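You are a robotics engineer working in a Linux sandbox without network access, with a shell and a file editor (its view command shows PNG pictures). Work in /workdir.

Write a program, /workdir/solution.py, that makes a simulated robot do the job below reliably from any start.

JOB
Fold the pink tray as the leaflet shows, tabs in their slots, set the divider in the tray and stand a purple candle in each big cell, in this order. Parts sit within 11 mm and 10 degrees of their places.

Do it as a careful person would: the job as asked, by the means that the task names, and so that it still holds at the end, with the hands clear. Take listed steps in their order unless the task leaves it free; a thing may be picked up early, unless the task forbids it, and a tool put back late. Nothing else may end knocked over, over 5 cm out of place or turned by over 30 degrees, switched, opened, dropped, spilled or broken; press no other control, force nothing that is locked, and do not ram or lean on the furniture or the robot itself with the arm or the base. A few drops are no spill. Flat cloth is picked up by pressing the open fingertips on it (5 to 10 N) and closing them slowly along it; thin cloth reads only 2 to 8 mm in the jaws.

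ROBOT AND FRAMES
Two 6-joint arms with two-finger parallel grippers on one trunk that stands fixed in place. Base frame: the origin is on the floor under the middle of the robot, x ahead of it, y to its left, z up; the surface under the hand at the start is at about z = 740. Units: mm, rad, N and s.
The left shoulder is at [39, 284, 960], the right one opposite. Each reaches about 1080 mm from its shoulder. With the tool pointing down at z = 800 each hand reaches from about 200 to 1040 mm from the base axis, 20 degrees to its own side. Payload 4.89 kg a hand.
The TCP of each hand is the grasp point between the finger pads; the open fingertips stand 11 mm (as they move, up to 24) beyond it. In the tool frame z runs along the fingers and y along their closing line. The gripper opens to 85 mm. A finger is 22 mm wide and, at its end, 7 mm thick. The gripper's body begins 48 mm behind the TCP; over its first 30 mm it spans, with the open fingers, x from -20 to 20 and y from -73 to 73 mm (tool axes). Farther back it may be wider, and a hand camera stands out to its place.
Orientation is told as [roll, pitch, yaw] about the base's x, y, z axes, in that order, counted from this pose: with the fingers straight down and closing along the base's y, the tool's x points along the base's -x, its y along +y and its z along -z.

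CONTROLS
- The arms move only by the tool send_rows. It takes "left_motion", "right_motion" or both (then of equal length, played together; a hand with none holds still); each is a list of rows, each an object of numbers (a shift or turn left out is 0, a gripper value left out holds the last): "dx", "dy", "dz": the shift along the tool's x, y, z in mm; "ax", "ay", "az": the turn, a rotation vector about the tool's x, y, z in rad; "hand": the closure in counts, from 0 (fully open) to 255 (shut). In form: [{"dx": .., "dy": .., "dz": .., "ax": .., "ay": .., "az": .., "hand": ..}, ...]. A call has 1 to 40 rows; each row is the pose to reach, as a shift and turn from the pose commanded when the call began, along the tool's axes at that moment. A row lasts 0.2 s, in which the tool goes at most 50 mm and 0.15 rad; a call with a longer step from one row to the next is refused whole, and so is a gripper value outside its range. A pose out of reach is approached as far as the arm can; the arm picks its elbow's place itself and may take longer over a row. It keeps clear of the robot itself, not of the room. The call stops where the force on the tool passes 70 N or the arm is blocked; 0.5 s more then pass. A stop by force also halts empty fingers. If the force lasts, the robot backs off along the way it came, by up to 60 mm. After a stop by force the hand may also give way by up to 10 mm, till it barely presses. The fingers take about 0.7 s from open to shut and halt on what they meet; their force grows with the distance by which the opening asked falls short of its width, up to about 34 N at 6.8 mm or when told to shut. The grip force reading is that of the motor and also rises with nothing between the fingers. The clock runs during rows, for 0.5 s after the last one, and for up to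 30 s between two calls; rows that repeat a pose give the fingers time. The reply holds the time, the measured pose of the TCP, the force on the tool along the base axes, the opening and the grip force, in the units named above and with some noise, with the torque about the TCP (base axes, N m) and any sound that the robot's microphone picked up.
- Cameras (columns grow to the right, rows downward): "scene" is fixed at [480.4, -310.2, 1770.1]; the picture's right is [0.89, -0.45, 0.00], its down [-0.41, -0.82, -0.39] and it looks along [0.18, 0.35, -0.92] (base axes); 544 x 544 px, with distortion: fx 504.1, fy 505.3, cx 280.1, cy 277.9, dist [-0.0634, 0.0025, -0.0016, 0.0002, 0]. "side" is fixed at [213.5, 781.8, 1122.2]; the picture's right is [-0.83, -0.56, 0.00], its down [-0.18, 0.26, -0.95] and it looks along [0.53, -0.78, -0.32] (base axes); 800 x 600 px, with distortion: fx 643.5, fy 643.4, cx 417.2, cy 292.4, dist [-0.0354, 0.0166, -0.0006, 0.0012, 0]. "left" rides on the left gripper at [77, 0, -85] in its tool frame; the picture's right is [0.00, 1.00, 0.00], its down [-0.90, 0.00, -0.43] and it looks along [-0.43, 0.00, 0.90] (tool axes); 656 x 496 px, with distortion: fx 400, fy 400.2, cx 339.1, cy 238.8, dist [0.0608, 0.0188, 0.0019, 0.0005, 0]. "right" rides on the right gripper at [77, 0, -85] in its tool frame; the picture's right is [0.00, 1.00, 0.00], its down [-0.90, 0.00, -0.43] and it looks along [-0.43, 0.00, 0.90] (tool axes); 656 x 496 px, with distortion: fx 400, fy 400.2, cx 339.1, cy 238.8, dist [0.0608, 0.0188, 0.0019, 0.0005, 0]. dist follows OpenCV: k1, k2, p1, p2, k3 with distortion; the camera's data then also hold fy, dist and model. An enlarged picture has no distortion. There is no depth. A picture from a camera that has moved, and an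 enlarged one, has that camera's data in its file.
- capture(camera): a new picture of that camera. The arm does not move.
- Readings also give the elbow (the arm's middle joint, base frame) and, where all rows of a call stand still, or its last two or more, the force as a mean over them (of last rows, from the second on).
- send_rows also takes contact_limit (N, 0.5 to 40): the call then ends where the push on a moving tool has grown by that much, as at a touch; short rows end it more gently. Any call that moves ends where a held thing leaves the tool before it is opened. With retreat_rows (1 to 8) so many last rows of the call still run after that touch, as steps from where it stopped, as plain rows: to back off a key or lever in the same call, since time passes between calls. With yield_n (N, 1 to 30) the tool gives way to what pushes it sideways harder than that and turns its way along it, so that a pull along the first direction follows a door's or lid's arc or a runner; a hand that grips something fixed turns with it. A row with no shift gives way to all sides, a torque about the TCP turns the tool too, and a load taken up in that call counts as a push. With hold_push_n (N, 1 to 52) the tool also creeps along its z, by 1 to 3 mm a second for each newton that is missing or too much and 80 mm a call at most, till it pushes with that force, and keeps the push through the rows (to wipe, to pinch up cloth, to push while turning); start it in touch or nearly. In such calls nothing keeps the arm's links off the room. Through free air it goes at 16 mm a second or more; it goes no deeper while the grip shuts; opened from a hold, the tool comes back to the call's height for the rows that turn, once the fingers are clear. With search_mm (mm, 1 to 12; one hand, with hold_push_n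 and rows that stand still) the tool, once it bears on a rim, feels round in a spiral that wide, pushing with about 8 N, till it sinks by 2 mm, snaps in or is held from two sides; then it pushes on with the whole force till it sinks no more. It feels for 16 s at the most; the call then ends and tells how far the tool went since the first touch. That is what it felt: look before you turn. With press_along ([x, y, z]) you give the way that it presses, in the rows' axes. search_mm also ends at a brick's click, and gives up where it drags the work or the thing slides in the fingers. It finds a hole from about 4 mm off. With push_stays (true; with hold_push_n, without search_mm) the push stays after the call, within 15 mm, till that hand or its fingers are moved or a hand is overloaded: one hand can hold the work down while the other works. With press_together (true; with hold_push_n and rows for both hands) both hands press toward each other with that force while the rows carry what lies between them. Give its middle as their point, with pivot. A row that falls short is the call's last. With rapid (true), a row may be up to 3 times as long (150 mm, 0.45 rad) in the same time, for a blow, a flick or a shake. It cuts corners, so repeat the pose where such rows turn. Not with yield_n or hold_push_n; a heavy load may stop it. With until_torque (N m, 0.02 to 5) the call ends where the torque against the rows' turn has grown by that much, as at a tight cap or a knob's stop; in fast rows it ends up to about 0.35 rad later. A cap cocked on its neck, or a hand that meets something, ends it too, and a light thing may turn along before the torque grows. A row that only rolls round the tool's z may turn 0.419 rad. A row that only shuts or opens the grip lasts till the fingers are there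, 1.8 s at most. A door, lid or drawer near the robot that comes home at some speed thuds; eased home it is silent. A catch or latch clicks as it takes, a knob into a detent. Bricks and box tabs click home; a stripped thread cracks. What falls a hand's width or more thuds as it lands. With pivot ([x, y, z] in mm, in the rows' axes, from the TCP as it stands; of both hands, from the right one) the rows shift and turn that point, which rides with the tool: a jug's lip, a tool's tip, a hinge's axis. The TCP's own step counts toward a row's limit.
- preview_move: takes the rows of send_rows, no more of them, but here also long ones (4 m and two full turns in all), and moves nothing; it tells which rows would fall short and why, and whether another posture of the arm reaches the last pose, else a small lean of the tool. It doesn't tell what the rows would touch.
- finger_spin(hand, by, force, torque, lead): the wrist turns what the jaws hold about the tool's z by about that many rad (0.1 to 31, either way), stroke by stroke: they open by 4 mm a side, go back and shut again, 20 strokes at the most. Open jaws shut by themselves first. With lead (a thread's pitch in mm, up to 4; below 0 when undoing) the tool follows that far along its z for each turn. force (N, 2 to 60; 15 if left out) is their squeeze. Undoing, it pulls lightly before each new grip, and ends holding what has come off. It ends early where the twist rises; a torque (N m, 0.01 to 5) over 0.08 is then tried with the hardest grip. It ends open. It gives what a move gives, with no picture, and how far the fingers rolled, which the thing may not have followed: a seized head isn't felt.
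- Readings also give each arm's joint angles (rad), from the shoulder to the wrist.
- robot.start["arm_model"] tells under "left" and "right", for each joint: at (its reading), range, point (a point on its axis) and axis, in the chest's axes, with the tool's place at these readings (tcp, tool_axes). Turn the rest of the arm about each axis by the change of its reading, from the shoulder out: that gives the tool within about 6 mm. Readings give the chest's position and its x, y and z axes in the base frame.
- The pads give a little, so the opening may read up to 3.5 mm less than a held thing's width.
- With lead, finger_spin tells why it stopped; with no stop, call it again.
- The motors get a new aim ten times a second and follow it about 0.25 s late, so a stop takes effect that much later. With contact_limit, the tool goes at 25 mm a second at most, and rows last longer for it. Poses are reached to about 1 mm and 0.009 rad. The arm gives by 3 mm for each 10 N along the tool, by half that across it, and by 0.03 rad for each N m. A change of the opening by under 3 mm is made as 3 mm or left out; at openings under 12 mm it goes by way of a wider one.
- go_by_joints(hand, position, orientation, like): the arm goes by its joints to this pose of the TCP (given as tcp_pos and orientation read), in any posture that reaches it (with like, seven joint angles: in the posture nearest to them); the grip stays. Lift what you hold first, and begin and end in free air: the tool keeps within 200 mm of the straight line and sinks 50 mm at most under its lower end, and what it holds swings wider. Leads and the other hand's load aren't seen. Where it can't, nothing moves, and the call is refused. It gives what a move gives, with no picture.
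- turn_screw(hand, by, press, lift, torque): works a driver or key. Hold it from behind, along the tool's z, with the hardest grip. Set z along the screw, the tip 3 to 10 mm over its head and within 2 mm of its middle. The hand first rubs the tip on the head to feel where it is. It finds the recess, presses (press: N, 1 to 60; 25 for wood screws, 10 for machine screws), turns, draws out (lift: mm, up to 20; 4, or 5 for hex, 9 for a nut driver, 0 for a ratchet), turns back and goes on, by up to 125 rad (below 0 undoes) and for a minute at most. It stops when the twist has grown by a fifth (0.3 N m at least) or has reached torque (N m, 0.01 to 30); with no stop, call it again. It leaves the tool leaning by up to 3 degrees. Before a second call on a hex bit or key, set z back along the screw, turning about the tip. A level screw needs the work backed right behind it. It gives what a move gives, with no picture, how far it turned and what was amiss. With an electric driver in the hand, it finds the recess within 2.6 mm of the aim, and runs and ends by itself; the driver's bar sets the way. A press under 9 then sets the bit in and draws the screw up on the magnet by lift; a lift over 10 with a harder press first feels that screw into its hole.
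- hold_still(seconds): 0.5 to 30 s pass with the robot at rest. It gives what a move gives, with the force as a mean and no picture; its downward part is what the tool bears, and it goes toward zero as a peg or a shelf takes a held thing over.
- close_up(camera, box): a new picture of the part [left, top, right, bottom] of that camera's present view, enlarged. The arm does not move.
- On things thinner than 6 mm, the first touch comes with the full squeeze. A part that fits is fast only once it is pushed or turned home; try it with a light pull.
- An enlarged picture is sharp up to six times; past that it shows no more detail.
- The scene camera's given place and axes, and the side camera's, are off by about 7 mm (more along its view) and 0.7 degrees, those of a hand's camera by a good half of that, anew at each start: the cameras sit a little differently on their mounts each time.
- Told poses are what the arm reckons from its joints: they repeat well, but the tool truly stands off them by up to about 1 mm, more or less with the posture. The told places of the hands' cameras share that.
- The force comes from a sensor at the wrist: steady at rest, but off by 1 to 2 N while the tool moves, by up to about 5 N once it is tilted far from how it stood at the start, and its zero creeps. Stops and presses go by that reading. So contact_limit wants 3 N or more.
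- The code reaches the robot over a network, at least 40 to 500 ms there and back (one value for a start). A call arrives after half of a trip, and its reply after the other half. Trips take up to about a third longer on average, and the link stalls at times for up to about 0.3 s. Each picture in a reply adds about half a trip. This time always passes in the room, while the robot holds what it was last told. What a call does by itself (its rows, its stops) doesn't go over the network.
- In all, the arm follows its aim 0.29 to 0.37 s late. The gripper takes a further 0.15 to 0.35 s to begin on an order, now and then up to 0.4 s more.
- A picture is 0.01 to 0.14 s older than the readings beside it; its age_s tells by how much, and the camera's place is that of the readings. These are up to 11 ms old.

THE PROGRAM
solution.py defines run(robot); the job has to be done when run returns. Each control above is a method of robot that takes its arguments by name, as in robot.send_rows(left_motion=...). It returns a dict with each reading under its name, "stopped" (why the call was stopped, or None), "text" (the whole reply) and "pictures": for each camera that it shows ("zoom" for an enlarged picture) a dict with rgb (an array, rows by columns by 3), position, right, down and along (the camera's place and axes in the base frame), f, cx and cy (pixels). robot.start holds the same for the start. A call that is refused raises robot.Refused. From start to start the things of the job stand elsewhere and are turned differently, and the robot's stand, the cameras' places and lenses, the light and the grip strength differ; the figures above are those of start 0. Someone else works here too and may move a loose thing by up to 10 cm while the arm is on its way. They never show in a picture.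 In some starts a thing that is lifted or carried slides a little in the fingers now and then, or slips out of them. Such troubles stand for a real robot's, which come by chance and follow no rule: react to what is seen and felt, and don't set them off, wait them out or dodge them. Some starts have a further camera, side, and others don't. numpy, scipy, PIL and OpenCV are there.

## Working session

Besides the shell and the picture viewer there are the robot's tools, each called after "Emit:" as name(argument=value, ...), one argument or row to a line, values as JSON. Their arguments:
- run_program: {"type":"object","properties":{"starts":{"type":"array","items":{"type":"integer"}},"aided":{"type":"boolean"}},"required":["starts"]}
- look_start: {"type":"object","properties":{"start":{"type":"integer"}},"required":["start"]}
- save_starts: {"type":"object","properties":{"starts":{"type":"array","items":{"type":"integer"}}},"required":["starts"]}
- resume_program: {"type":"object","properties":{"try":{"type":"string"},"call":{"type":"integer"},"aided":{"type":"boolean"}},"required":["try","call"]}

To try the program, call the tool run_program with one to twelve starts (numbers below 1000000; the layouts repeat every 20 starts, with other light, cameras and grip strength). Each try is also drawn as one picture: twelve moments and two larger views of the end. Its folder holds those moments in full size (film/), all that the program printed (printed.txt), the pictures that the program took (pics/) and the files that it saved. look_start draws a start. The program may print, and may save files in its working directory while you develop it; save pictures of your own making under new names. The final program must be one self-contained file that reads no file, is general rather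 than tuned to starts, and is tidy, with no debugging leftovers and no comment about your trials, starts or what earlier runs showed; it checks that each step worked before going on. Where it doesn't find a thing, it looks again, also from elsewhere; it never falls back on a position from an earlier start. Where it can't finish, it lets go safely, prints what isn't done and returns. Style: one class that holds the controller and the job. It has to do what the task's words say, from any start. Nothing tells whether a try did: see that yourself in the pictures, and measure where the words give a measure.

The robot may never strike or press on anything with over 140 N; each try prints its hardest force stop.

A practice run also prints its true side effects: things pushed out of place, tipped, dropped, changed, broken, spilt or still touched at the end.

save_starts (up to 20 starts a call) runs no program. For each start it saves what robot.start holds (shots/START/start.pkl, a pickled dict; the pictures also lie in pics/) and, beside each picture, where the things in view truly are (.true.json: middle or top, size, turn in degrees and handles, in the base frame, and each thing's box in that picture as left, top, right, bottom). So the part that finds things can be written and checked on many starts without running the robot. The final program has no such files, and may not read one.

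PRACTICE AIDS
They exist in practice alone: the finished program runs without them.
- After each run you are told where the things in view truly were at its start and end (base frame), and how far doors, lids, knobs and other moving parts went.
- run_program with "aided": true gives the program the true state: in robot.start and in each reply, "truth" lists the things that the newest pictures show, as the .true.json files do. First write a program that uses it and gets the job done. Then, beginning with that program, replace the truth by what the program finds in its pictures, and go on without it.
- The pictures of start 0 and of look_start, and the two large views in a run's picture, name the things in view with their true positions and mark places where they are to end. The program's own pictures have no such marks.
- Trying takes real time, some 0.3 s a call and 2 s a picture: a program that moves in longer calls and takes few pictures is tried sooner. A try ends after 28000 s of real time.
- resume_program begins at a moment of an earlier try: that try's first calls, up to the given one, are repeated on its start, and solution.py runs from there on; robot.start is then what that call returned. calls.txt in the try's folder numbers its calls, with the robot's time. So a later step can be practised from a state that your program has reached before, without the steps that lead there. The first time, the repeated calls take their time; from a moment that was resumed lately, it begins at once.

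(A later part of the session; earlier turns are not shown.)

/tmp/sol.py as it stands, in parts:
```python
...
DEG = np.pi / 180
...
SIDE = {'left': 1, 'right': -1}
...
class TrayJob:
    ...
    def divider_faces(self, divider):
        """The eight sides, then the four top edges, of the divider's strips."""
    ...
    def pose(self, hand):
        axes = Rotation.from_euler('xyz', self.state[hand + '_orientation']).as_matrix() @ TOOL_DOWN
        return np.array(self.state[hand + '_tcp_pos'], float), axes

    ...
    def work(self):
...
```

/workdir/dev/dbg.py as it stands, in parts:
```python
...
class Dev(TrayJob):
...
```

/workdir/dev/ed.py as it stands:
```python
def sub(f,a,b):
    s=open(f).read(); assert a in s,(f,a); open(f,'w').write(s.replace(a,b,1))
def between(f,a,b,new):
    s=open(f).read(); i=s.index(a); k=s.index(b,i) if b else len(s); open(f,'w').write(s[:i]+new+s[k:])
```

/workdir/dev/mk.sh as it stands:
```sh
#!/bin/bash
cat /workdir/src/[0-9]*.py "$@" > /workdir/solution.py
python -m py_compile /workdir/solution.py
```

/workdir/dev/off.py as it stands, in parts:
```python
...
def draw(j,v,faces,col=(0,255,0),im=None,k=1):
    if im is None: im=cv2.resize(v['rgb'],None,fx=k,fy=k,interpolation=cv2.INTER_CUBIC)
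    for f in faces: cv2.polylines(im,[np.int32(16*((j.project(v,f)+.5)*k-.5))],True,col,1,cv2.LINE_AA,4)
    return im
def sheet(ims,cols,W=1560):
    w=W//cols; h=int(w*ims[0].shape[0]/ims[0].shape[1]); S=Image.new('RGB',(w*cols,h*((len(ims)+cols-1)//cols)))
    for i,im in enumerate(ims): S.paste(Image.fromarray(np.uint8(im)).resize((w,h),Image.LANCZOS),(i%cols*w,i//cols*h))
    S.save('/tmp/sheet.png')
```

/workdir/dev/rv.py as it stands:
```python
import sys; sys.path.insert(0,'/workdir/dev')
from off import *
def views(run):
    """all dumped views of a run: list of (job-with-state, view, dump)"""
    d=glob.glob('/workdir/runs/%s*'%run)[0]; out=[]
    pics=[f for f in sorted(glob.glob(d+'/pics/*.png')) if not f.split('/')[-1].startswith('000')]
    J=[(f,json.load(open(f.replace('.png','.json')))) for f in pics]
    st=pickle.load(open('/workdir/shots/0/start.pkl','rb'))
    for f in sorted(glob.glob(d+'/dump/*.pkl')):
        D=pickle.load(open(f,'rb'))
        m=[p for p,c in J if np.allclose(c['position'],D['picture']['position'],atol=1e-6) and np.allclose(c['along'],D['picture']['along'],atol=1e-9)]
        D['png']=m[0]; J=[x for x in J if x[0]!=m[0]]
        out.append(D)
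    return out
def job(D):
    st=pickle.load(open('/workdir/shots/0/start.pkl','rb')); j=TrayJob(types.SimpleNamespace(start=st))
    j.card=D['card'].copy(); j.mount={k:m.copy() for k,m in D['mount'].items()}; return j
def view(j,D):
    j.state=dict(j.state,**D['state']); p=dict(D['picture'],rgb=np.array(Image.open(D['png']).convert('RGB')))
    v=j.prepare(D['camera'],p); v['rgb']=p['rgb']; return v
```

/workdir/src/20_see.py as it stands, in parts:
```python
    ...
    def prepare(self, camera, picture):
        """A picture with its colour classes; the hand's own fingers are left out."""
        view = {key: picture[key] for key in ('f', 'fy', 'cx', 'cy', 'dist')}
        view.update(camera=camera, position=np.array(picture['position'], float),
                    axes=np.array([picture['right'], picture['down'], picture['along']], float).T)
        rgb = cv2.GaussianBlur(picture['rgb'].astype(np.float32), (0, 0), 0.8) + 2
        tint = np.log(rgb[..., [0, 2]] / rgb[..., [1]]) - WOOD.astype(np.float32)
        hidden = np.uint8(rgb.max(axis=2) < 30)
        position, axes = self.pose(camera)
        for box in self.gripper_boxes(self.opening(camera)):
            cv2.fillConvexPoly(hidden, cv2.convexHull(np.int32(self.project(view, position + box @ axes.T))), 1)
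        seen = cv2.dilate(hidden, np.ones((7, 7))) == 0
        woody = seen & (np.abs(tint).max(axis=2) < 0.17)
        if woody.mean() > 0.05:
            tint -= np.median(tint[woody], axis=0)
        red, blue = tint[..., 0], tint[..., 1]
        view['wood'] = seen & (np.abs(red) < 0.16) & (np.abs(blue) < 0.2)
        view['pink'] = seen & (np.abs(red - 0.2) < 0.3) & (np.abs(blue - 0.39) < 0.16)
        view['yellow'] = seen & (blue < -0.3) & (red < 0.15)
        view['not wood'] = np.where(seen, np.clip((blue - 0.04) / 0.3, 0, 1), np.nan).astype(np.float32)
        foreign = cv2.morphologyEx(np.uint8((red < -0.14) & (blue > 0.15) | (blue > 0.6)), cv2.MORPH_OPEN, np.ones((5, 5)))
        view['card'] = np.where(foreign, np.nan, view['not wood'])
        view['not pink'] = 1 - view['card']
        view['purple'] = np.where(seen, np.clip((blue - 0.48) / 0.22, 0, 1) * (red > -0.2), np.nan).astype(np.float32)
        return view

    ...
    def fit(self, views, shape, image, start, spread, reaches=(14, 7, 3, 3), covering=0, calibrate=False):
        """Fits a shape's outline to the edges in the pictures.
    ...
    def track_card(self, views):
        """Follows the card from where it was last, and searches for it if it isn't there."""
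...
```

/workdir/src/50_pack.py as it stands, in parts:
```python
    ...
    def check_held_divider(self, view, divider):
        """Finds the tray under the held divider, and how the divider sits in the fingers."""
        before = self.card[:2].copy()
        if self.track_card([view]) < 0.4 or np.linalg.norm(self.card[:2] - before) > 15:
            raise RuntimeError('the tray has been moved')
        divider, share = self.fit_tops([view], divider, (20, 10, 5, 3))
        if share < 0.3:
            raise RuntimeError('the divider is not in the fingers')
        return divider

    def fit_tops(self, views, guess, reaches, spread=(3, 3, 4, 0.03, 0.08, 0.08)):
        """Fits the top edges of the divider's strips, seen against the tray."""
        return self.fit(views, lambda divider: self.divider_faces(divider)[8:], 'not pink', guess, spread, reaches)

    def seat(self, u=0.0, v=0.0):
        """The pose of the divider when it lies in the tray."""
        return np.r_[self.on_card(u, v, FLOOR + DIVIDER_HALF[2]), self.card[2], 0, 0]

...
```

View /workdir/runs/031_start17/pics/267_right.png

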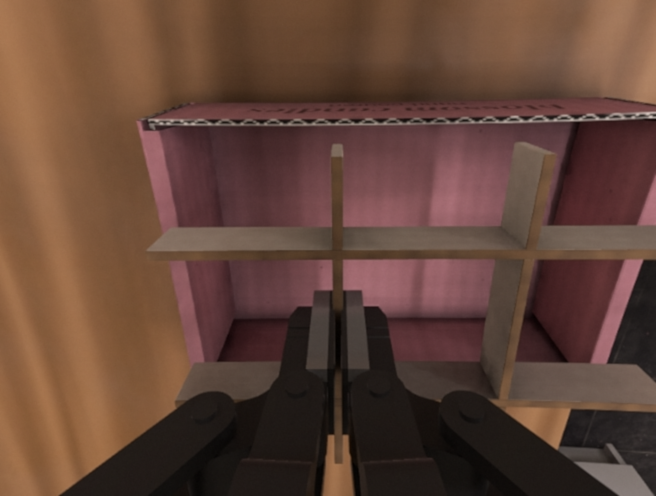

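```bash
cd /workdir; cat > /tmp/e.py <<'E'
import sys; sys.path.insert(0,'/workdir/dev')
from ed import *
sub('src/20_see.py',"view['not pink'] = 1 - view['card']","view['not pink'] = np.where(seen & (blue < 0.6), np.clip((0.46 - red - blue) / 0.32, 0, 1), np.nan).astype(np.float32)")
between('src/50_pack.py',"    def fit_tops(","    def seat(",'''    def fit_over_tray(self, views, guess, reaches, spread=(3, 3, 4, 0.03, 0.08, 0.08)):
        """Fits the divider where it is seen against the tray."""
        return self.fit(views, self.divider_faces, 'not pink', guess, spread, reaches)

''')
s=open('src/50_pack.py').read().replace('fit_tops','fit_over_tray'); open('src/50_pack.py','w').write(s)
E
python /tmp/e.py; cat > /tmp/a.py <<'E'
import sys; sys.path.insert(0,'/workdir/dev')
from rv import *
Ds=views('031_start17')
D=Ds[8]; j=job(D); v=view(j,D); j.aim={h:j.pose(h) for h in SIDE}
rng=np.random.default_rng(0)
t=np.array([608,71,816,1*DEG,0,0.])
for k in range(8):
    g=t+rng.normal(size=6)*[1.5,1.5,2,.015,.04,.04]
    r,sh=j.fit_over_tray([v],g,(20,10,5,3))
    print(g[:3]-t[:3],'->',r[:3]-t[:3],r[3:]/DEG,'%.2f'%sh)
ims=[draw(j,v,j.divider_faces(r)),np.dstack([np.nan_to_num(v['not pink'],nan=.5)*255]*3)]
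D=Ds[11]; j=job(D); V=[view(j,Ds[k]) for k in (9,10,11)]; print(j.track_card(V),j.card[:3])
r,sh=j.fit_over_tray(V,j.seat(),(8,5,3,3)); print(r[:3]-[610,70,751],r[3:]/DEG,sh)
ims+=[draw(j,V[0],j.divider_faces(r)),np.dstack([np.nan_to_num(V[0]['not pink'],nan=.5)*255]*3)]
for i,D in enumerate(Ds):
    if 36<D['state'][D['camera']+'_grip_width']<42:
        j=job(D); v=view(j,D); seat=j.seat(*D['divider_offset'])
        for k in range(3):
            g=seat+rng.normal(size=6)*[2,2,0,.01,0,0]
            r,sh=j.fit_over_tray([v],g,(20,10,5,3),(6,6,0,.05,0,0)); print(i,D['camera'],r[:3]-[610,70,751],r[3]/DEG,'%.2f'%sh)
        last=[draw(j,v,j.divider_faces(r)),np.dstack([np.nan_to_num(v['not pink'],nan=.5)*255]*3)]
sheet(ims+last,2,1200)
E
python /tmp/a.py
```

```text
[ 0.2 -0.2  1.3] -> [ 0.9  0.8 -2.1] [1.5 2.2 0.3] 0.76
[ 2.   1.4 -1.4] -> [ 0.9  0.8 -2.2] [1.6 1.9 0.4] 0.78
[-3.5 -0.3 -2.5] -> [ 0.9  0.7 -2.1] [1.5 2.2 0.3] 0.79
[ 0.6  1.6 -0.3] -> [ 0.9  0.8 -2.1] [1.5 2.  0.3] 0.79
[ 1.4  0.1 -1.5] -> [ 0.9  0.8 -2.1] [1.5 2.  0.3] 0.77
[-1.5 -0.3 -0.3] -> [ 0.9  0.8 -2.3] [1.6 1.8 0.4] 0.78
[-1.  -0.2  1.6] -> [ 1.   0.7 -1.9] [1.5 2.1 0.1] 0.79
[2.  1.2 0.5] -> [ 1.   0.7 -1.9] [1.5 2.1 0.1] 0.82
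0.6556169429097606 [608.7  71.5   0. ]
[-0.4 -0.1  0.8] [0.6 0.1 0.3] 0.9372909698996655Traceback (most recent call last):
  File "/tmp/a.py", line 17, in <module>
    j=job(D); v=view(j,D); seat=j.seat(*D['divider_offset'])
                                ~~~~~~^^^^^^^^^^^^^^^^^^^^^^
TypeError: TrayJob.seat() takes from 1 to 3 positional arguments but 4 were given
```

View /tmp/sheet.png

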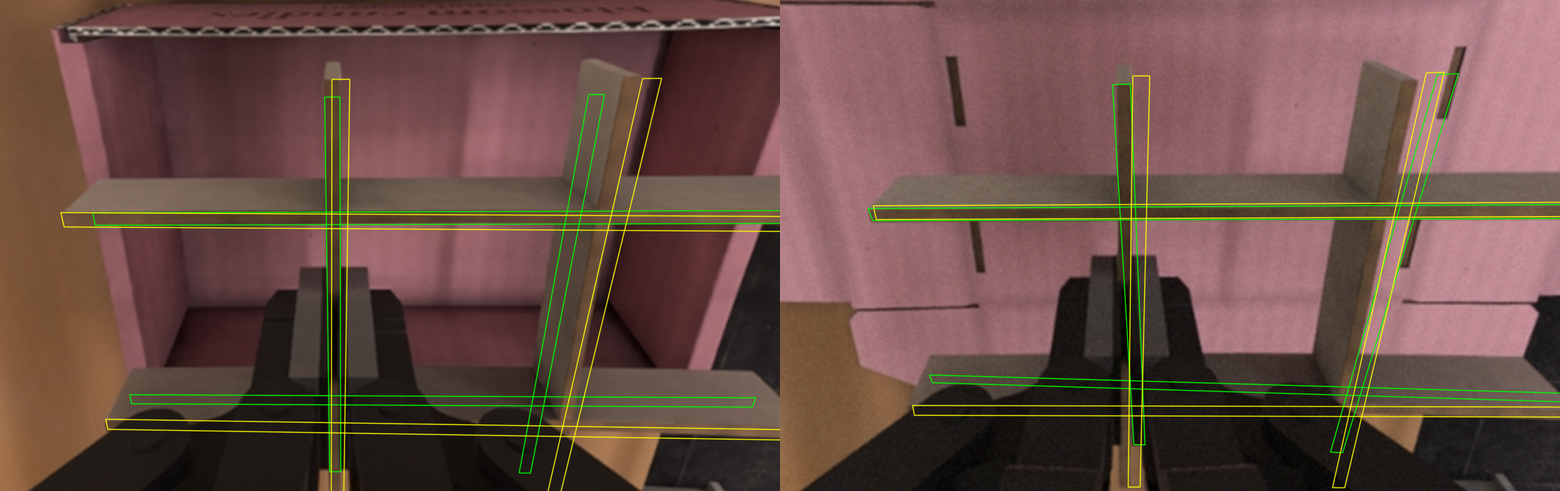

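```bash
cd /workdir; sed -i "s/j.seat(\*D\['divider_offset'\])/j.seat(1,-1)/" /tmp/a.py; python /tmp/a.py | tail -14
```

```text
0.6556169429097606 [608.7  71.5   0. ]
[-0.4 -0.1  0.8] [0.6 0.1 0.3] 0.9372909698996655
20 right [ 2.7 -0.3 -0.5] 0.9677473880478741 0.94
20 right [ 2.7 -0.3 -0.5] 0.9498960687490348 0.94
20 right [ 2.7 -0.4 -0.5] 0.9903957815327407 0.93
31 left [ 1.3 -0.7 -0.5] 0.5622165858826266 0.89
31 left [ 1.3 -0.6 -0.5] 0.5561619197689109 0.90
31 left [ 1.3 -0.6 -0.5] 0.5641493941411413 0.87
42 right [ 2.8 -0.4 -0.5] 0.9529385232038482 0.88
42 right [ 2.9 -0.4 -0.5] 1.0330002258608808 0.91
42 right [ 2.9 -0.4 -0.5] 0.9864510749626891 0.91
63 right [-1.5 -0.8 -0.5] 0.46056160922366235 0.00
63 right [-5.7  2.1 -0.5] 1.256785955205633 0.00
63 right [ 0.2 -0.1 -0.5] 1.610194397059878 0.00
```

View /tmp/sheet.png

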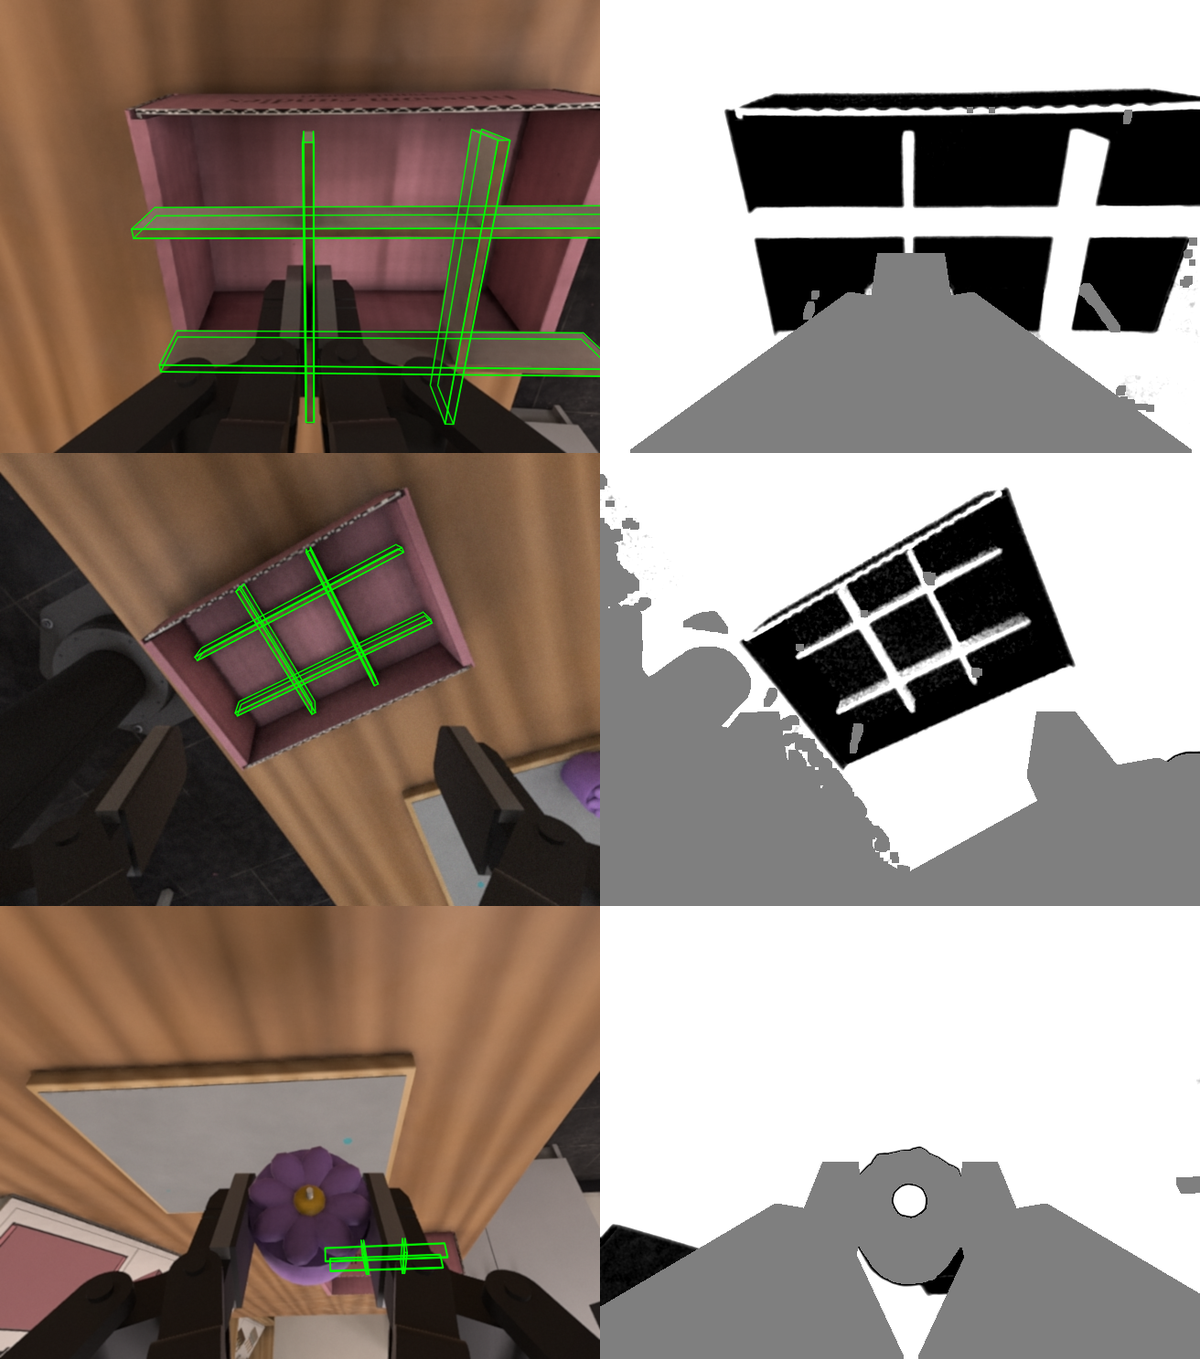

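```bash
cd /workdir; nproc; cat > /tmp/x.py <<'E'
def run(robot):
    j=Dev(robot); j.LIMIT=1100
    j.work()
E
dev/mk.sh dev/dbg.py /tmp/x.py
```

```text
2
```

Emit:
run_program(
  starts=[0,4,13,14,2,19],
  aided=true,
)

```text
start 0: the program ran to its end; ended at 662 s after 281 calls; force stops 0; side effects: none; picture: runs/032_start0/film.png
truly, at the start (base frame, mm): pink tray middle [688.0, 191.0, 741.0], turned -152.0 degrees; card divider middle [616.0, -213.0, 762.0], turned 67.0 degrees; blossom candle middle [796.0, -60.0, 773.0], turned -64.0 degrees; blossom candle middle [826.0, -200.0, 766.0], turned -106.0 degrees; blossom candle middle [749.0, -224.0, 773.0], turned 178.0 degrees; pink tray front wall middle [651.0, 261.0, 741.0], turned to -0.0 degrees (shut 90.0, open 0.0); pink tray right outer wall middle [591.0, 140.0, 741.0], turned to 0.0 degrees (shut 90.0, open 0.0); pink tray right front ear middle [556.0, 209.0, 741.0], turned to -0.0 degrees (shut 90.0, open 0.0); pink tray back wall middle [725.0, 121.0, 741.0], turned to -0.0 degrees (shut 90.0, open 0.0); pink tray right wall top middle [569.0, 127.0, 741.0], turned to -0.0 degrees (shut 90.0, open 0.0); pink tray right back ear middle [630.0, 72.0, 741.0], turned to -0.0 degrees (shut 90.0, open 0.0); pink tray right inner wall middle [546.0, 116.0, 741.0], turned to -0.0 degrees (shut 90.0, open 0.0); pink tray left outer wall middle [785.0, 242.0, 741.0], turned to 0.0 degrees (shut 90.0, open 0.0); pink tray left front ear middle [746.0, 310.0, 741.0], turned to -0.0 degrees (shut 90.0, open 0.0); candle board middle [697.0, -131.0, 746.0], turned -89.0 degrees; pink tray left wall top middle [807.0, 255.0, 741.0], turned to -0.0 degrees (shut 90.0, open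 0.0)
truly, at the end (base frame, mm): pink tray middle [603.0, 118.0, 741.0], turned -180.0 degrees; card divider middle [616.0, -213.0, 762.0], turned 67.0 degrees; blossom candle middle [796.0, -60.0, 773.0], turned -64.0 degrees; blossom candle middle [826.0, -200.0, 766.0], turned -106.0 degrees; blossom candle middle [749.0, -224.0, 773.0], turned 178.0 degrees; candle board middle [697.0, -131.0, 746.0], turned -89.0 degrees; pink tray right front ear middle [518.0, 154.0, 767.0], turned to 85.7 degrees (shut 90.0, open 0.0); pink tray front wall middle [603.0, 178.0, 764.0], turned to 79.4 degrees (shut 90.0, open 0.0)
truly, parts that move: pink tray front wall turns from 90 (shut) to 0 (open) degrees: -0 at the start, -0 to 140.1 on the way, 79.4 at the end; pink tray right outer wall turns from 90 (shut) to 0 (open) degrees: 0 at the start, 0 to 0.4 on the way, 0.3 at the end; pink tray right front ear turns from 90 (shut) to 0 (open) degrees: -0 at the start, -5.6 to 152.8 on the way, 85.7 at the end; pink tray back wall turns from 90 (shut) to 0 (open) degrees: -0 at the start, -0 to 138.8 on the way, 78.9 at the end; pink tray right wall top turns from 90 (shut) to 0 (open) degrees: -0 at the start, -0 to -0 on the way, -0 at the end; pink tray right back ear turns from 90 (shut) to 0 (open) degrees: -0 at the start, -3.1 to 154.6 on the way, 84.4 at the end; pink tray right inner wall turns from 90 (shut) to 0 (open) degrees: -0 at the start, -0 to -0 on the way, -0 at the end; pink tray left outer wall turns from 90 (shut) to 0 (open) degrees: 0 at the start, 0 to 0.1 on the way, 0 at the end
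close end: the edge slipped off the finger
close end: the edge slipped off the finger
close end: the edge slipped off the finger
close end: the edge slipped off the finger
close end: the edge slipped off the finger
make tray: "close end" failed five times
Not done: folding the tray, setting the divider in it, standing the candles in it.

start 4: the program ran to its end; ended at 889 s after 361 calls; force stops 0; side effects: none; picture: runs/032_start4/film.png
truly, at the start (base frame, mm): pink tray middle [633.0, 324.0, 741.0], turned 41.0 degrees; card divider middle [579.0, -103.0, 762.0], turned -40.0 degrees; blossom candle middle [708.0, 13.0, 773.0], turned -38.0 degrees; blossom candle middle [808.0, 4.0, 759.0], turned -80.0 degrees; blossom candle middle [738.0, -148.0, 759.0], turned -175.0 degrees; pink tray back wall middle [581.0, 384.0, 741.0], turned to -0.0 degrees (shut 90.0, open 0.0); pink tray right back ear middle [663.0, 453.0, 741.0], turned to -0.0 degrees (shut 90.0, open 0.0); pink tray right outer wall middle [716.0, 396.0, 741.0], turned to 0.0 degrees (shut 90.0, open 0.0); pink tray left back ear middle [501.0, 312.0, 741.0], turned to 0.0 degrees (shut 90.0, open 0.0); pink tray right wall top middle [735.0, 413.0, 741.0], turned to -0.0 degrees (shut 90.0, open 0.0); pink tray front wall middle [685.0, 264.0, 741.0], turned to -0.0 degrees (shut 90.0, open 0.0); pink tray left outer wall middle [550.0, 252.0, 741.0], turned to 0.0 degrees (shut 90.0, open 0.0); pink tray right inner wall middle [754.0, 429.0, 741.0], turned to -0.0 degrees (shut 90.0, open 0.0); pink tray right front ear middle [765.0, 336.0, 741.0], turned to -0.0 degrees (shut 90.0, open 0.0); pink tray left wall top middle [531.0, 235.0, 741.0], turned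 to -0.0 degrees (shut 90.0, open 0.0); pink tray left front ear middle [603.0, 195.0, 741.0], turned to -0.0 degrees (shut 90.0, open 0.0)
truly, at the end (base frame, mm): pink tray middle [600.0, 236.0, 741.0], turned 0.0 degrees; card divider middle [579.0, -103.0, 762.0], turned -40.0 degrees; blossom candle middle [708.0, 13.0, 773.0], turned -38.0 degrees; blossom candle middle [808.0, 4.0, 759.0], turned -80.0 degrees; blossom candle middle [738.0, -148.0, 759.0], turned -175.0 degrees; pink tray left back ear middle [516.0, 267.0, 762.0], turned to 87.7 degrees (shut 90.0, open 0.0); pink tray back wall middle [600.0, 292.0, 765.0], turned to 91.6 degrees (shut 90.0, open 0.0); pink tray left inner wall middle [467.0, 236.0, 782.0], turned to -25.6 degrees (shut 90.0, open 0.0)
truly, parts that move: pink tray back wall turns from 90 (shut) to 0 (open) degrees: -0 at the start, -0 to 143.7 on the way, 91.6 at the end; pink tray right back ear turns from 90 (shut) to 0 (open) degrees: -0 at the start, -13 to 153.5 on the way, 89.5 at the end; pink tray right outer wall turns from 90 (shut) to 0 (open) degrees: 0 at the start, -0.1 to 90.4 on the way, 89.4 at the end; pink tray left back ear turns from 90 (shut) to 0 (open) degrees: 0 at the start, -12.2 to 153.8 on the way, 87.7 at the end; pink tray right wall top turns from 90 (shut) to 0 (open) degrees: -0 at the start, -0.9 to 96.6 on the way, 94.6 at the end; pink tray front wall turns from 90 (shut) to 0 (open) degrees: -0 at the start, -0 to 138.6 on the way, 88.9 at the end; pink tray left outer wall turns from 90 (shut) to 0 (open) degrees: 0 at the start, -0.2 to 71.6 on the way, 17.4 at the end; pink tray right inner wall turns from 90 (shut) to 0 (open) degrees: -0 at the start, -0 to 125.9 on the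 way, 84.5 at the end
make tray: "close end" failed five times
Not done: folding the tray, setting the divider in it, standing the candles in it.

start 13: the program ran to its end; ended at 789 s after 317 calls; force stops 0; side effects: none; picture: runs/032_start13/film.png
truly, at the start (base frame, mm): pink tray middle [698.0, 264.0, 741.0], turned -85.0 degrees; card divider middle [577.0, -66.0, 762.0], turned 43.0 degrees; blossom candle middle [751.0, -76.0, 773.0], turned 26.0 degrees; blossom candle middle [690.0, -183.0, 773.0], turned -40.0 degrees; blossom candle middle [807.0, -199.0, 759.0], turned -103.0 degrees; pink tray front wall middle [619.0, 256.0, 741.0], turned to -0.0 degrees (shut 90.0, open 0.0); pink tray back wall middle [777.0, 271.0, 741.0], turned to -0.0 degrees (shut 90.0, open 0.0); pink tray left outer wall middle [688.0, 373.0, 741.0], turned to 0.0 degrees (shut 90.0, open 0.0); pink tray right outer wall middle [708.0, 155.0, 741.0], turned to 0.0 degrees (shut 90.0, open 0.0); pink tray left front ear middle [610.0, 364.0, 741.0], turned to -0.0 degrees (shut 90.0, open 0.0); pink tray right front ear middle [631.0, 149.0, 741.0], turned to -0.0 degrees (shut 90.0, open 0.0); pink tray left wall top middle [685.0, 399.0, 741.0], turned to -0.0 degrees (shut 90.0, open 0.0); pink tray right wall top middle [711.0, 129.0, 741.0], turned to -0.0 degrees (shut 90.0, open 0.0); pink tray left back ear middle [766.0, 378.0, 741.0], turned to 0.0 degrees (shut 90.0, open 0.0); pink tray right back ear middle [786.0, 164.0, 741.0], turned to -0.0 degrees (shut 90.0, open 0.0); candle board middle [684.0, -103.0, 746.0], turned -103.0 degrees
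truly, at the end (base frame, mm): pink tray middle [608.0, 184.0, 741.0], turned -4.0 degrees; card divider middle [577.0, -66.0, 762.0], turned 43.0 degrees; blossom candle middle [751.0, -76.0, 773.0], turned 26.0 degrees; blossom candle middle [690.0, -183.0, 773.0], turned -40.0 degrees; blossom candle middle [807.0, -199.0, 759.0], turned -103.0 degrees; candle board middle [684.0, -103.0, 746.0], turned -103.0 degrees; pink tray left back ear middle [525.0, 221.0, 762.0], turned to 83.6 degrees (shut 90.0, open 0.0)
truly, parts that move: pink tray front wall turns from 90 (shut) to 0 (open) degrees: -0 at the start, -0 to 138.3 on the way, 88.3 at the end; pink tray back wall turns from 90 (shut) to 0 (open) degrees: -0 at the start, -0 to 139.5 on the way, 91.6 at the end; pink tray left outer wall turns from 90 (shut) to 0 (open) degrees: 0 at the start, -0.1 to 1.1 on the way, 0.8 at the end; pink tray right outer wall turns from 90 (shut) to 0 (open) degrees: 0 at the start, -0.1 to 90.4 on the way, 89.4 at the end; pink tray left front ear turns from 90 (shut) to 0 (open) degrees: -0 at the start, -2.3 to 152.1 on the way, 83.5 at the end; pink tray right front ear turns from 90 (shut) to 0 (open) degrees: -0 at the start, -2.3 to 156.3 on the way, 89.5 at the end; pink tray left wall top turns from 90 (shut) to 0 (open) degrees: -0 at the start, -0.7 to 9.4 on the way, 0.6 at the end; pink tray right wall top turns from 90 (shut) to 0 (open) degrees: -0 at the start, -1 to 96.3 on the way, 94.3 at the end
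make tray: "close end" failed five times
Not done: folding the tray, setting the divider in it, standing the candles in it.

start 14: the program ran to its end; ended at 851 s after 330 calls; force stops 0; side effects: none; picture: runs/032_start14/film.png
truly, at the start (base frame, mm): pink tray middle [702.0, 345.0, 741.0], turned -54.0 degrees; card divider middle [608.0, -24.0, 762.0], turned -76.0 degrees; blossom candle middle [777.0, 89.0, 773.0], turned 27.0 degrees; blossom candle middle [733.0, -7.0, 773.0], turned 120.0 degrees; blossom candle middle [827.0, -121.0, 766.0], turned 22.0 degrees; pink tray left front ear middle [575.0, 385.0, 741.0], turned to -0.0 degrees (shut 90.0, open 0.0); pink tray front wall middle [638.0, 298.0, 741.0], turned to -0.0 degrees (shut 90.0, open 0.0); pink tray left outer wall middle [637.0, 433.0, 741.0], turned to 0.0 degrees (shut 90.0, open 0.0); pink tray left wall top middle [622.0, 454.0, 741.0], turned to -0.0 degrees (shut 90.0, open 0.0); pink tray left inner wall middle [607.0, 474.0, 741.0], turned to -0.0 degrees (shut 90.0, open 0.0); pink tray right front ear middle [703.0, 212.0, 741.0], turned to -0.0 degrees (shut 90.0, open 0.0); candle board middle [714.0, -18.0, 746.0], turned -82.0 degrees; pink tray left back ear middle [701.0, 478.0, 741.0], turned to 0.0 degrees (shut 90.0, open 0.0); pink tray right outer wall middle [767.0, 257.0, 741.0], turned to 0.0 degrees (shut 90.0, open 0.0); pink tray back wall middle [766.0, 392.0, 741.0], turned to -0.0 degrees (shut 90.0, open 0.0); pink tray right wall top middle [782.0, 236.0, 741.0], turned to -0.0 degrees (shut 90.0, open 0.0)
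truly, at the end (base frame, mm): pink tray middle [618.0, 235.0, 741.0], turned -2.0 degrees; card divider middle [608.0, -24.0, 762.0], turned -76.0 degrees; blossom candle middle [777.0, 89.0, 773.0], turned 27.0 degrees; blossom candle middle [733.0, -7.0, 773.0], turned 120.0 degrees; blossom candle middle [827.0, -121.0, 766.0], turned 22.0 degrees; pink tray left back ear middle [534.0, 269.0, 762.0], turned to 84.9 degrees (shut 90.0, open 0.0)
truly, parts that move: pink tray left front ear turns from 90 (shut) to 0 (open) degrees: -0 at the start, -6.3 to 151.1 on the way, 83.4 at the end; pink tray front wall turns from 90 (shut) to 0 (open) degrees: -0 at the start, -0 to 140.5 on the way, 88.3 at the end; pink tray left outer wall turns from 90 (shut) to 0 (open) degrees: 0 at the start, -0.3 to 1.1 on the way, 0.9 at the end; pink tray left wall top turns from 90 (shut) to 0 (open) degrees: -0 at the start, -0.6 to 9.8 on the way, 5.2 at the end; pink tray left inner wall turns from 90 (shut) to 0 (open) degrees: -0 at the start, -0.3 to 48.3 on the way, 48.2 at the end; pink tray right front ear turns from 90 (shut) to 0 (open) degrees: -0 at the start, -6.3 to 157.5 on the way, 89.5 at the end; pink tray left back ear turns from 90 (shut) to 0 (open) degrees: 0 at the start, -5.5 to 155 on the way, 84.9 at the end; pink tray right outer wall turns from 90 (shut) to 0 (open) degrees: 0 at the start, -0.1 to 90.4 on the way, 89.4 at the end
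make tray: "close end" failed five times
Not done: folding the tray, setting the divider in it, standing the candles in it.

start 2: the program ran to its end; ended at 752 s after 313 calls; force stops 0; side effects: none; picture: runs/032_start2/film.png
truly, at the start (base frame, mm): pink tray middle [704.0, 226.0, 741.0], turned 158.0 degrees; card divider middle [727.0, -240.0, 762.0], turned -59.0 degrees; blossom candle middle [788.0, -54.0, 773.0], turned 16.0 degrees; blossom candle middle [809.0, -136.0, 773.0], turned -50.0 degrees; blossom candle middle [635.0, -116.0, 773.0], turned -130.0 degrees; pink tray right back ear middle [575.0, 194.0, 741.0], turned to -0.0 degrees (shut 90.0, open 0.0); candle board middle [743.0, -160.0, 746.0], turned -70.0 degrees; pink tray right wall top middle [579.0, 276.0, 741.0], turned to -0.0 degrees (shut 90.0, open 0.0); pink tray right outer wall middle [602.0, 267.0, 741.0], turned to 0.0 degrees (shut 90.0, open 0.0); pink tray right inner wall middle [555.0, 286.0, 741.0], turned to -0.0 degrees (shut 90.0, open 0.0); pink tray back wall middle [674.0, 152.0, 741.0], turned to -0.0 degrees (shut 90.0, open 0.0); pink tray right front ear middle [633.0, 338.0, 741.0], turned to -0.0 degrees (shut 90.0, open 0.0); pink tray front wall middle [734.0, 300.0, 741.0], turned to -0.0 degrees (shut 90.0, open 0.0); pink tray left back ear middle [775.0, 113.0, 741.0], turned to 0.0 degrees (shut 90.0, open 0.0); pink tray left outer wall middle [806.0, 185.0, 741.0], turned to 0.0 degrees (shut 90.0, open 0.0); pink tray left wall top middle [830.0, 175.0, 741.0], turned to -0.0 degrees (shut 90.0, open 0.0)
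truly, at the end (base frame, mm): pink tray middle [612.0, 65.0, 741.0], turned -180.0 degrees; card divider middle [727.0, -240.0, 762.0], turned -59.0 degrees; blossom candle middle [788.0, -54.0, 773.0], turned 16.0 degrees; blossom candle middle [809.0, -136.0, 773.0], turned -50.0 degrees; blossom candle middle [733.0, -104.0, 773.0], turned -137.0 degrees; pink tray right back ear middle [526.0, 32.0, 764.0], turned to 83.3 degrees (shut 90.0, open 0.0); pink tray right front ear middle [526.0, 96.0, 762.0], turned to 83.2 degrees (shut 90.0, open 0.0); candle board middle [743.0, -160.0, 746.0], turned -70.0 degrees; pink tray front wall middle [612.0, 121.0, 765.0], turned to 91.6 degrees (shut 90.0, open 0.0)
truly, parts that move: pink tray right back ear turns from 90 (shut) to 0 (open) degrees: -0 at the start, -3.3 to 152.4 on the way, 83.3 at the end; pink tray right wall top turns from 90 (shut) to 0 (open) degrees: -0 at the start, -1 to 9.6 on the way, 0.8 at the end; pink tray right outer wall turns from 90 (shut) to 0 (open) degrees: 0 at the start, -0.2 to 1.1 on the way, 1 at the end; pink tray right inner wall turns from 90 (shut) to 0 (open) degrees: -0 at the start, -1 to 53 on the way, 53 at the end; pink tray back wall turns from 90 (shut) to 0 (open) degrees: -0 at the start, -0 to 139 on the way, 88.3 at the end; pink tray right front ear turns from 90 (shut) to 0 (open) degrees: -0 at the start, -12.9 to 153.6 on the way, 83.2 at the end; pink tray front wall turns from 90 (shut) to 0 (open) degrees: -0 at the start, -0 to 144 on the way, 91.6 at the end; pink tray left back ear turns from 90 (shut) to 0 (open) degrees: 0 at the start, -3.3 to 158.7 on the way, 89.5 at the end
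make tray: "close end" failed five times
Not done: folding the tray, setting the divider in it, standing the candles in it.

start 19: the program ran to its end; ended at 845 s after 302 calls; force stops 0; side effects: none; picture: runs/032_start19/film.png
truly, at the start (base frame, mm): pink tray middle [626.0, 205.0, 741.0], turned 107.0 degrees; card divider middle [562.0, -24.0, 759.0], turned 104.0 degrees; blossom candle middle [783.0, 14.0, 759.0], turned 170.0 degrees; blossom candle middle [736.0, -128.0, 773.0], turned -69.0 degrees; blossom candle middle [775.0, -198.0, 773.0], turned -71.0 degrees; pink tray right outer wall middle [594.0, 310.0, 741.0], turned to 0.0 degrees (shut 90.0, open 0.0); pink tray right front ear middle [669.0, 331.0, 741.0], turned to -0.0 degrees (shut 90.0, open 0.0); pink tray right wall top middle [587.0, 334.0, 741.0], turned to -0.0 degrees (shut 90.0, open 0.0); pink tray front wall middle [702.0, 228.0, 741.0], turned to -0.0 degrees (shut 90.0, open 0.0); pink tray right inner wall middle [579.0, 359.0, 741.0], turned to -0.0 degrees (shut 90.0, open 0.0); pink tray right back ear middle [520.0, 285.0, 741.0], turned to -0.0 degrees (shut 90.0, open 0.0); pink tray back wall middle [550.0, 182.0, 741.0], turned to -0.0 degrees (shut 90.0, open 0.0); pink tray left outer wall middle [658.0, 100.0, 741.0], turned to 0.0 degrees (shut 90.0, open 0.0); pink tray left front ear middle [732.0, 125.0, 741.0], turned to -0.0 degrees (shut 90.0, open 0.0); candle board middle [666.0, -129.0, 746.0], turned -89.0 degrees; pink tray left wall top middle [666.0, 75.0, 741.0], turned to -0.0 degrees (shut 90.0, open 0.0)
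truly, at the end (base frame, mm): pink tray middle [607.0, 228.0, 741.0], turned 177.0 degrees; card divider middle [562.0, -24.0, 759.0], turned 104.0 degrees; blossom candle middle [783.0, 14.0, 759.0], turned 170.0 degrees; blossom candle middle [736.0, -128.0, 773.0], turned -69.0 degrees; blossom candle middle [775.0, -198.0, 773.0], turned -71.0 degrees; candle board middle [666.0, -129.0, 746.0], turned -89.0 degrees; pink tray right front ear middle [523.0, 263.0, 762.0], turned to 84.3 degrees (shut 90.0, open 0.0)
truly, parts that move: pink tray right outer wall turns from 90 (shut) to 0 (open) degrees: 0 at the start, -0.1 to 1.1 on the way, 1.1 at the end; pink tray right front ear turns from 90 (shut) to 0 (open) degrees: -0 at the start, -3.5 to 152.1 on the way, 84.3 at the end; pink tray right wall top turns from 90 (shut) to 0 (open) degrees: -0 at the start, -1.5 to 9.5 on the way, -0.1 at the end; pink tray front wall turns from 90 (shut) to 0 (open) degrees: -0 at the start, -0 to 139.1 on the way, 91.6 at the end; pink tray right inner wall turns from 90 (shut) to 0 (open) degrees: -0 at the start, -1.5 to 53.7 on the way, 53.6 at the end; pink tray right back ear turns from 90 (shut) to 0 (open) degrees: -0 at the start, -4 to 153.9 on the way, 85.8 at the end; pink tray back wall turns from 90 (shut) to 0 (open) degrees: -0 at the start, -0 to 139.3 on the way, 88.4 at the end; pink tray left outer wall turns from 90 (shut) to 0 (open) degrees: 0 at the start, -0.1 to 90.4 on the way, 89.4 at the end
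make tray: "close end" failed five times
Not done: folding the tray, setting the divider in it, standing the candles in it.
```

```bash
cd /workdir; for s in 0 13; do echo == $s; cat runs/032_start$s/log.txt | cut -c1-230; done
```

```text
== 0
   0 >> make_tray
   7 card ll [686.8 187.8] 28.4  sh0.55 @688,191,741/-152
   7 survey div [ 619.5 -212.7  752.9] cand [ 754. -222.] [800. -58.] [ 824. -198.]
   7 edge 488.0 goal [605. 115.   0.] fault -10
  16 card l [684.6 188.8] 28.4  sh0.45 @688,191,741/-152
  34 card l [619.5 123.9] -3.9  sh0.53 @609,123,741/177
  50 card l [606.8 114.1] -0.5  sh0.56 @597,115,741/-180
  69 calib 4 [596.8 114.9] 0.14 [ 4.9  1.9 11.5] [ 0.7 -0.5  0.4] sh0.87 @597,115,741/-180
  92 calib 4 [596.7 114.9] 1.09 [-4.6  0.  -3.5] [ 0.   0.6 -0.4] sh0.81 @597,115,741/-180
  96 insp [597.1 115.1] 0.6  sh0.85 @597,115,741/-180 clk 0
  96 >> raise_wall 1
 148 insp [598.  114.8] 0.8 7 0 0 0 0 0 0 0 0 0 sh0.84 @597,115,741/-179 fw=7 clk 0
 148 >> raise_wall 1
 200 insp [598.3 114.6] 1.0 85 0 0 0 0 0 0 0 0 0 sh0.79 @598,115,741/-179 fw=84 lfe=-1 rfe=-1 clk 0
 200 >> raise_wall -1
 262 insp [599.2 115.9] 0.9 86 86 0 0 0 0 0 0 0 0 sh0.77 @599,116,741/-180 bw=83 fw=83 lbe=-1 lfe=-1 rbe=-1 rfe=-1 clk 0
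 262 >> fold_ears -1
 314 insp [600.5 116.2] 0.7 86 83 0 0 85 83 0 0 0 0 sh0.78 @600,116,741/-179 bw=79 fw=83 lbe=85 lfe=-1 rbe=85 rfe=-1 clk 0
 314 >> fold_ears 1
 364 insp [601.4 116.3] 0.8 82 83 85 86 85 83 0 0 0 0 sh0.82 @601,116,741/-179 bw=79 fw=80 lbe=85 lfe=85 rbe=85 rfe=86 clk 0
 364 >> close_end 1
 414 !! close_end the edge slipped off the finger
 421 insp [601.4 116.7] 0.7 82 83 85 85 85 83 0 0 0 0 sh0.80 @601,117,741/-180 bw=79 fw=80 lbe=85 lfe=85 rbe=85 rfe=86 clk 0
 421 >> close_end 1
 474 !! close_end the edge slipped off the finger
 481 insp [601.9 116.9] 0.7 82 82 85 85 85 83 0 0 0 0 sh0.82 @602,117,741/-180 bw=79 fw=80 lbe=85 lfe=85 rbe=84 rfe=86 clk 0
 481 >> close_end 1
 531 !! close_end the edge slipped off the finger
 538 insp [602.3 117. ] 0.7 82 83 85 85 85 83 0 0 0 0 sh0.82 @602,117,741/-180 bw=79 fw=80 lbe=85 lfe=85 rbe=84 rfe=86 clk 0
 538 >> close_end 1
 588 !! close_end the edge slipped off the finger
 594 insp [602.5 117.2] 0.6 82 84 85 85 85 83 0 0 0 0 sh0.86 @602,117,741/-180 bw=79 fw=80 lbe=85 lfe=85 rbe=84 rfe=86 clk 0
 594 >> close_end 1
 646 !! close_end the edge slipped off the finger
 653 insp [603.1 117.5] 0.4 82 83 85 85 84 83 0 0 0 0 sh0.80 @603,118,741/-180 bw=79 fw=79 lbe=85 lfe=85 rbe=84 rfe=86 clk 0
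 653 !! make_tray "close end" failed five times
 653 >> park left 117.46356429998264
 658 >> park right 117.46356429998264
== 13
   0 >> make_tray
   6 survey div [575.9 -63.8 754.8] cand [748. -74.] [ 694. -180.] [ 796. -194.]
   6 edge 438.0 goal [590. 170.   0.] fault -14
  77 calib 4 [591.1 178.9] -2.71 [2.8 1.7 0.7] [0.2 0.2 0.1] sh0.90 @592,179,741/-3
  98 calib 4 [591.7 178.9] -2.53 [-2.8  4.7  1.1] [0.6 0.2 0.2] sh0.85 @592,179,741/-3
 102 insp [591.5 178.9] -2.6  sh0.91 @592,179,741/-3 clk 0
 102 >> raise_wall 1
 152 insp [592.2 178.9] -2.4 7 0 0 0 0 0 0 0 0 0 sh0.92 @593,179,741/-3 bw=7 clk 0
 152 >> raise_wall 1
 201 insp [593.2 178.3] -2.3 85 0 0 0 0 0 0 0 0 0 sh0.91 @594,178,741/-3 bw=83 lbe=-1 rbe=-1 clk 0
 201 >> raise_wall -1
 251 insp [594.  179.3] -2.4 85 85 0 0 0 0 0 0 0 0 sh0.90 @595,179,741/-3 bw=83 fw=82 lbe=-1 lfe=-1 rbe=-1 rfe=-1 clk 0
 251 >> fold_ears -1
 259 card r [594.3 179.6] -2.3 85 85 0 0 0 0 0 0 0 0 sh0.52 @595,179,741/-3 bw=83 fw=82 lbe=-1 lfe=-1 rbe=-1 rfe=-1
 298 insp [594.8 180. ] -2.3 85 82 0 0 83 81 0 0 0 0 sh0.91 @595,180,741/-3 bw=83 fw=78 lbe=-1 lfe=83 rbe=-1 rfe=83 clk 0
 298 >> fold_ears 1
 343 insp [595.3 180.5] -2.5 83 82 80 82 83 81 0 0 0 0 sh0.85 @596,180,741/-2 bw=80 fw=78 lbe=84 lfe=83 rbe=82 rfe=83 clk 0
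 343 >> close_end 1
 388 STOP ['right'] a pose was out of reach
 410 insp [594.9 178.6] -0.7 89 90 79 86 82 84 89 0 90 0 sh0.87 @597,178,741/-1 bw=87 fw=87 lbe=83 lfe=83 rbe=90 rfe=90 riw=84 row=89 rwt=95 clk 2
 410 >> close_end -1
 498 insp [599.1 180.1] -2.4 91 91 91 83 91 81 91 -0 91 22 sh0.83 @600,181,741/-2 bw=92 fw=87 lbe=82 lfe=83 low=1 rbe=90 rfe=90 riw=84 row=89 rwt=95 clk 0
 498 >> close_end -1
 568 insp [600.8 181.2] -3.1 91 91 91 83 91 81 91 -1 91 25 sh0.89 @601,182,741/-3 bw=92 fw=88 lbe=83 lfe=83 low=1 rbe=90 rfe=90 riw=84 row=89 rwt=95 clk 0
 568 >> close_end -1
 639 insp [603.1 182.1] -3.6 91 91 91 83 91 81 91 -1 91 26 sh0.84 @604,182,741/-3 bw=92 fw=88 lbe=83 lfe=83 low=1 rbe=90 rfe=90 riw=85 row=89 rwt=94 clk 0
 639 >> close_end -1
 711 insp [606.2 181.9] -4.6 91 91 91 84 91 81 91 -2 91 27 sh0.88 @607,182,741/-4 bw=92 fw=88 lbe=84 lfe=83 rbe=90 rfe=90 riw=85 row=89 rwt=94 clk 0
 711 >> close_end -1
 781 insp [607.8 183.9] -4.3 91 91 91 84 91 82 91 -1 91 27 sh0.85 @608,184,741/-4 bw=92 fw=88 lbe=84 lfe=84 low=1 rbe=90 rfe=90 riw=85 row=89 rwt=94 clk 0
 781 !! make_tray "close end" failed five times
 781 >> park left 183.8524310577806
 786 >> park right 183.8524310577806
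```

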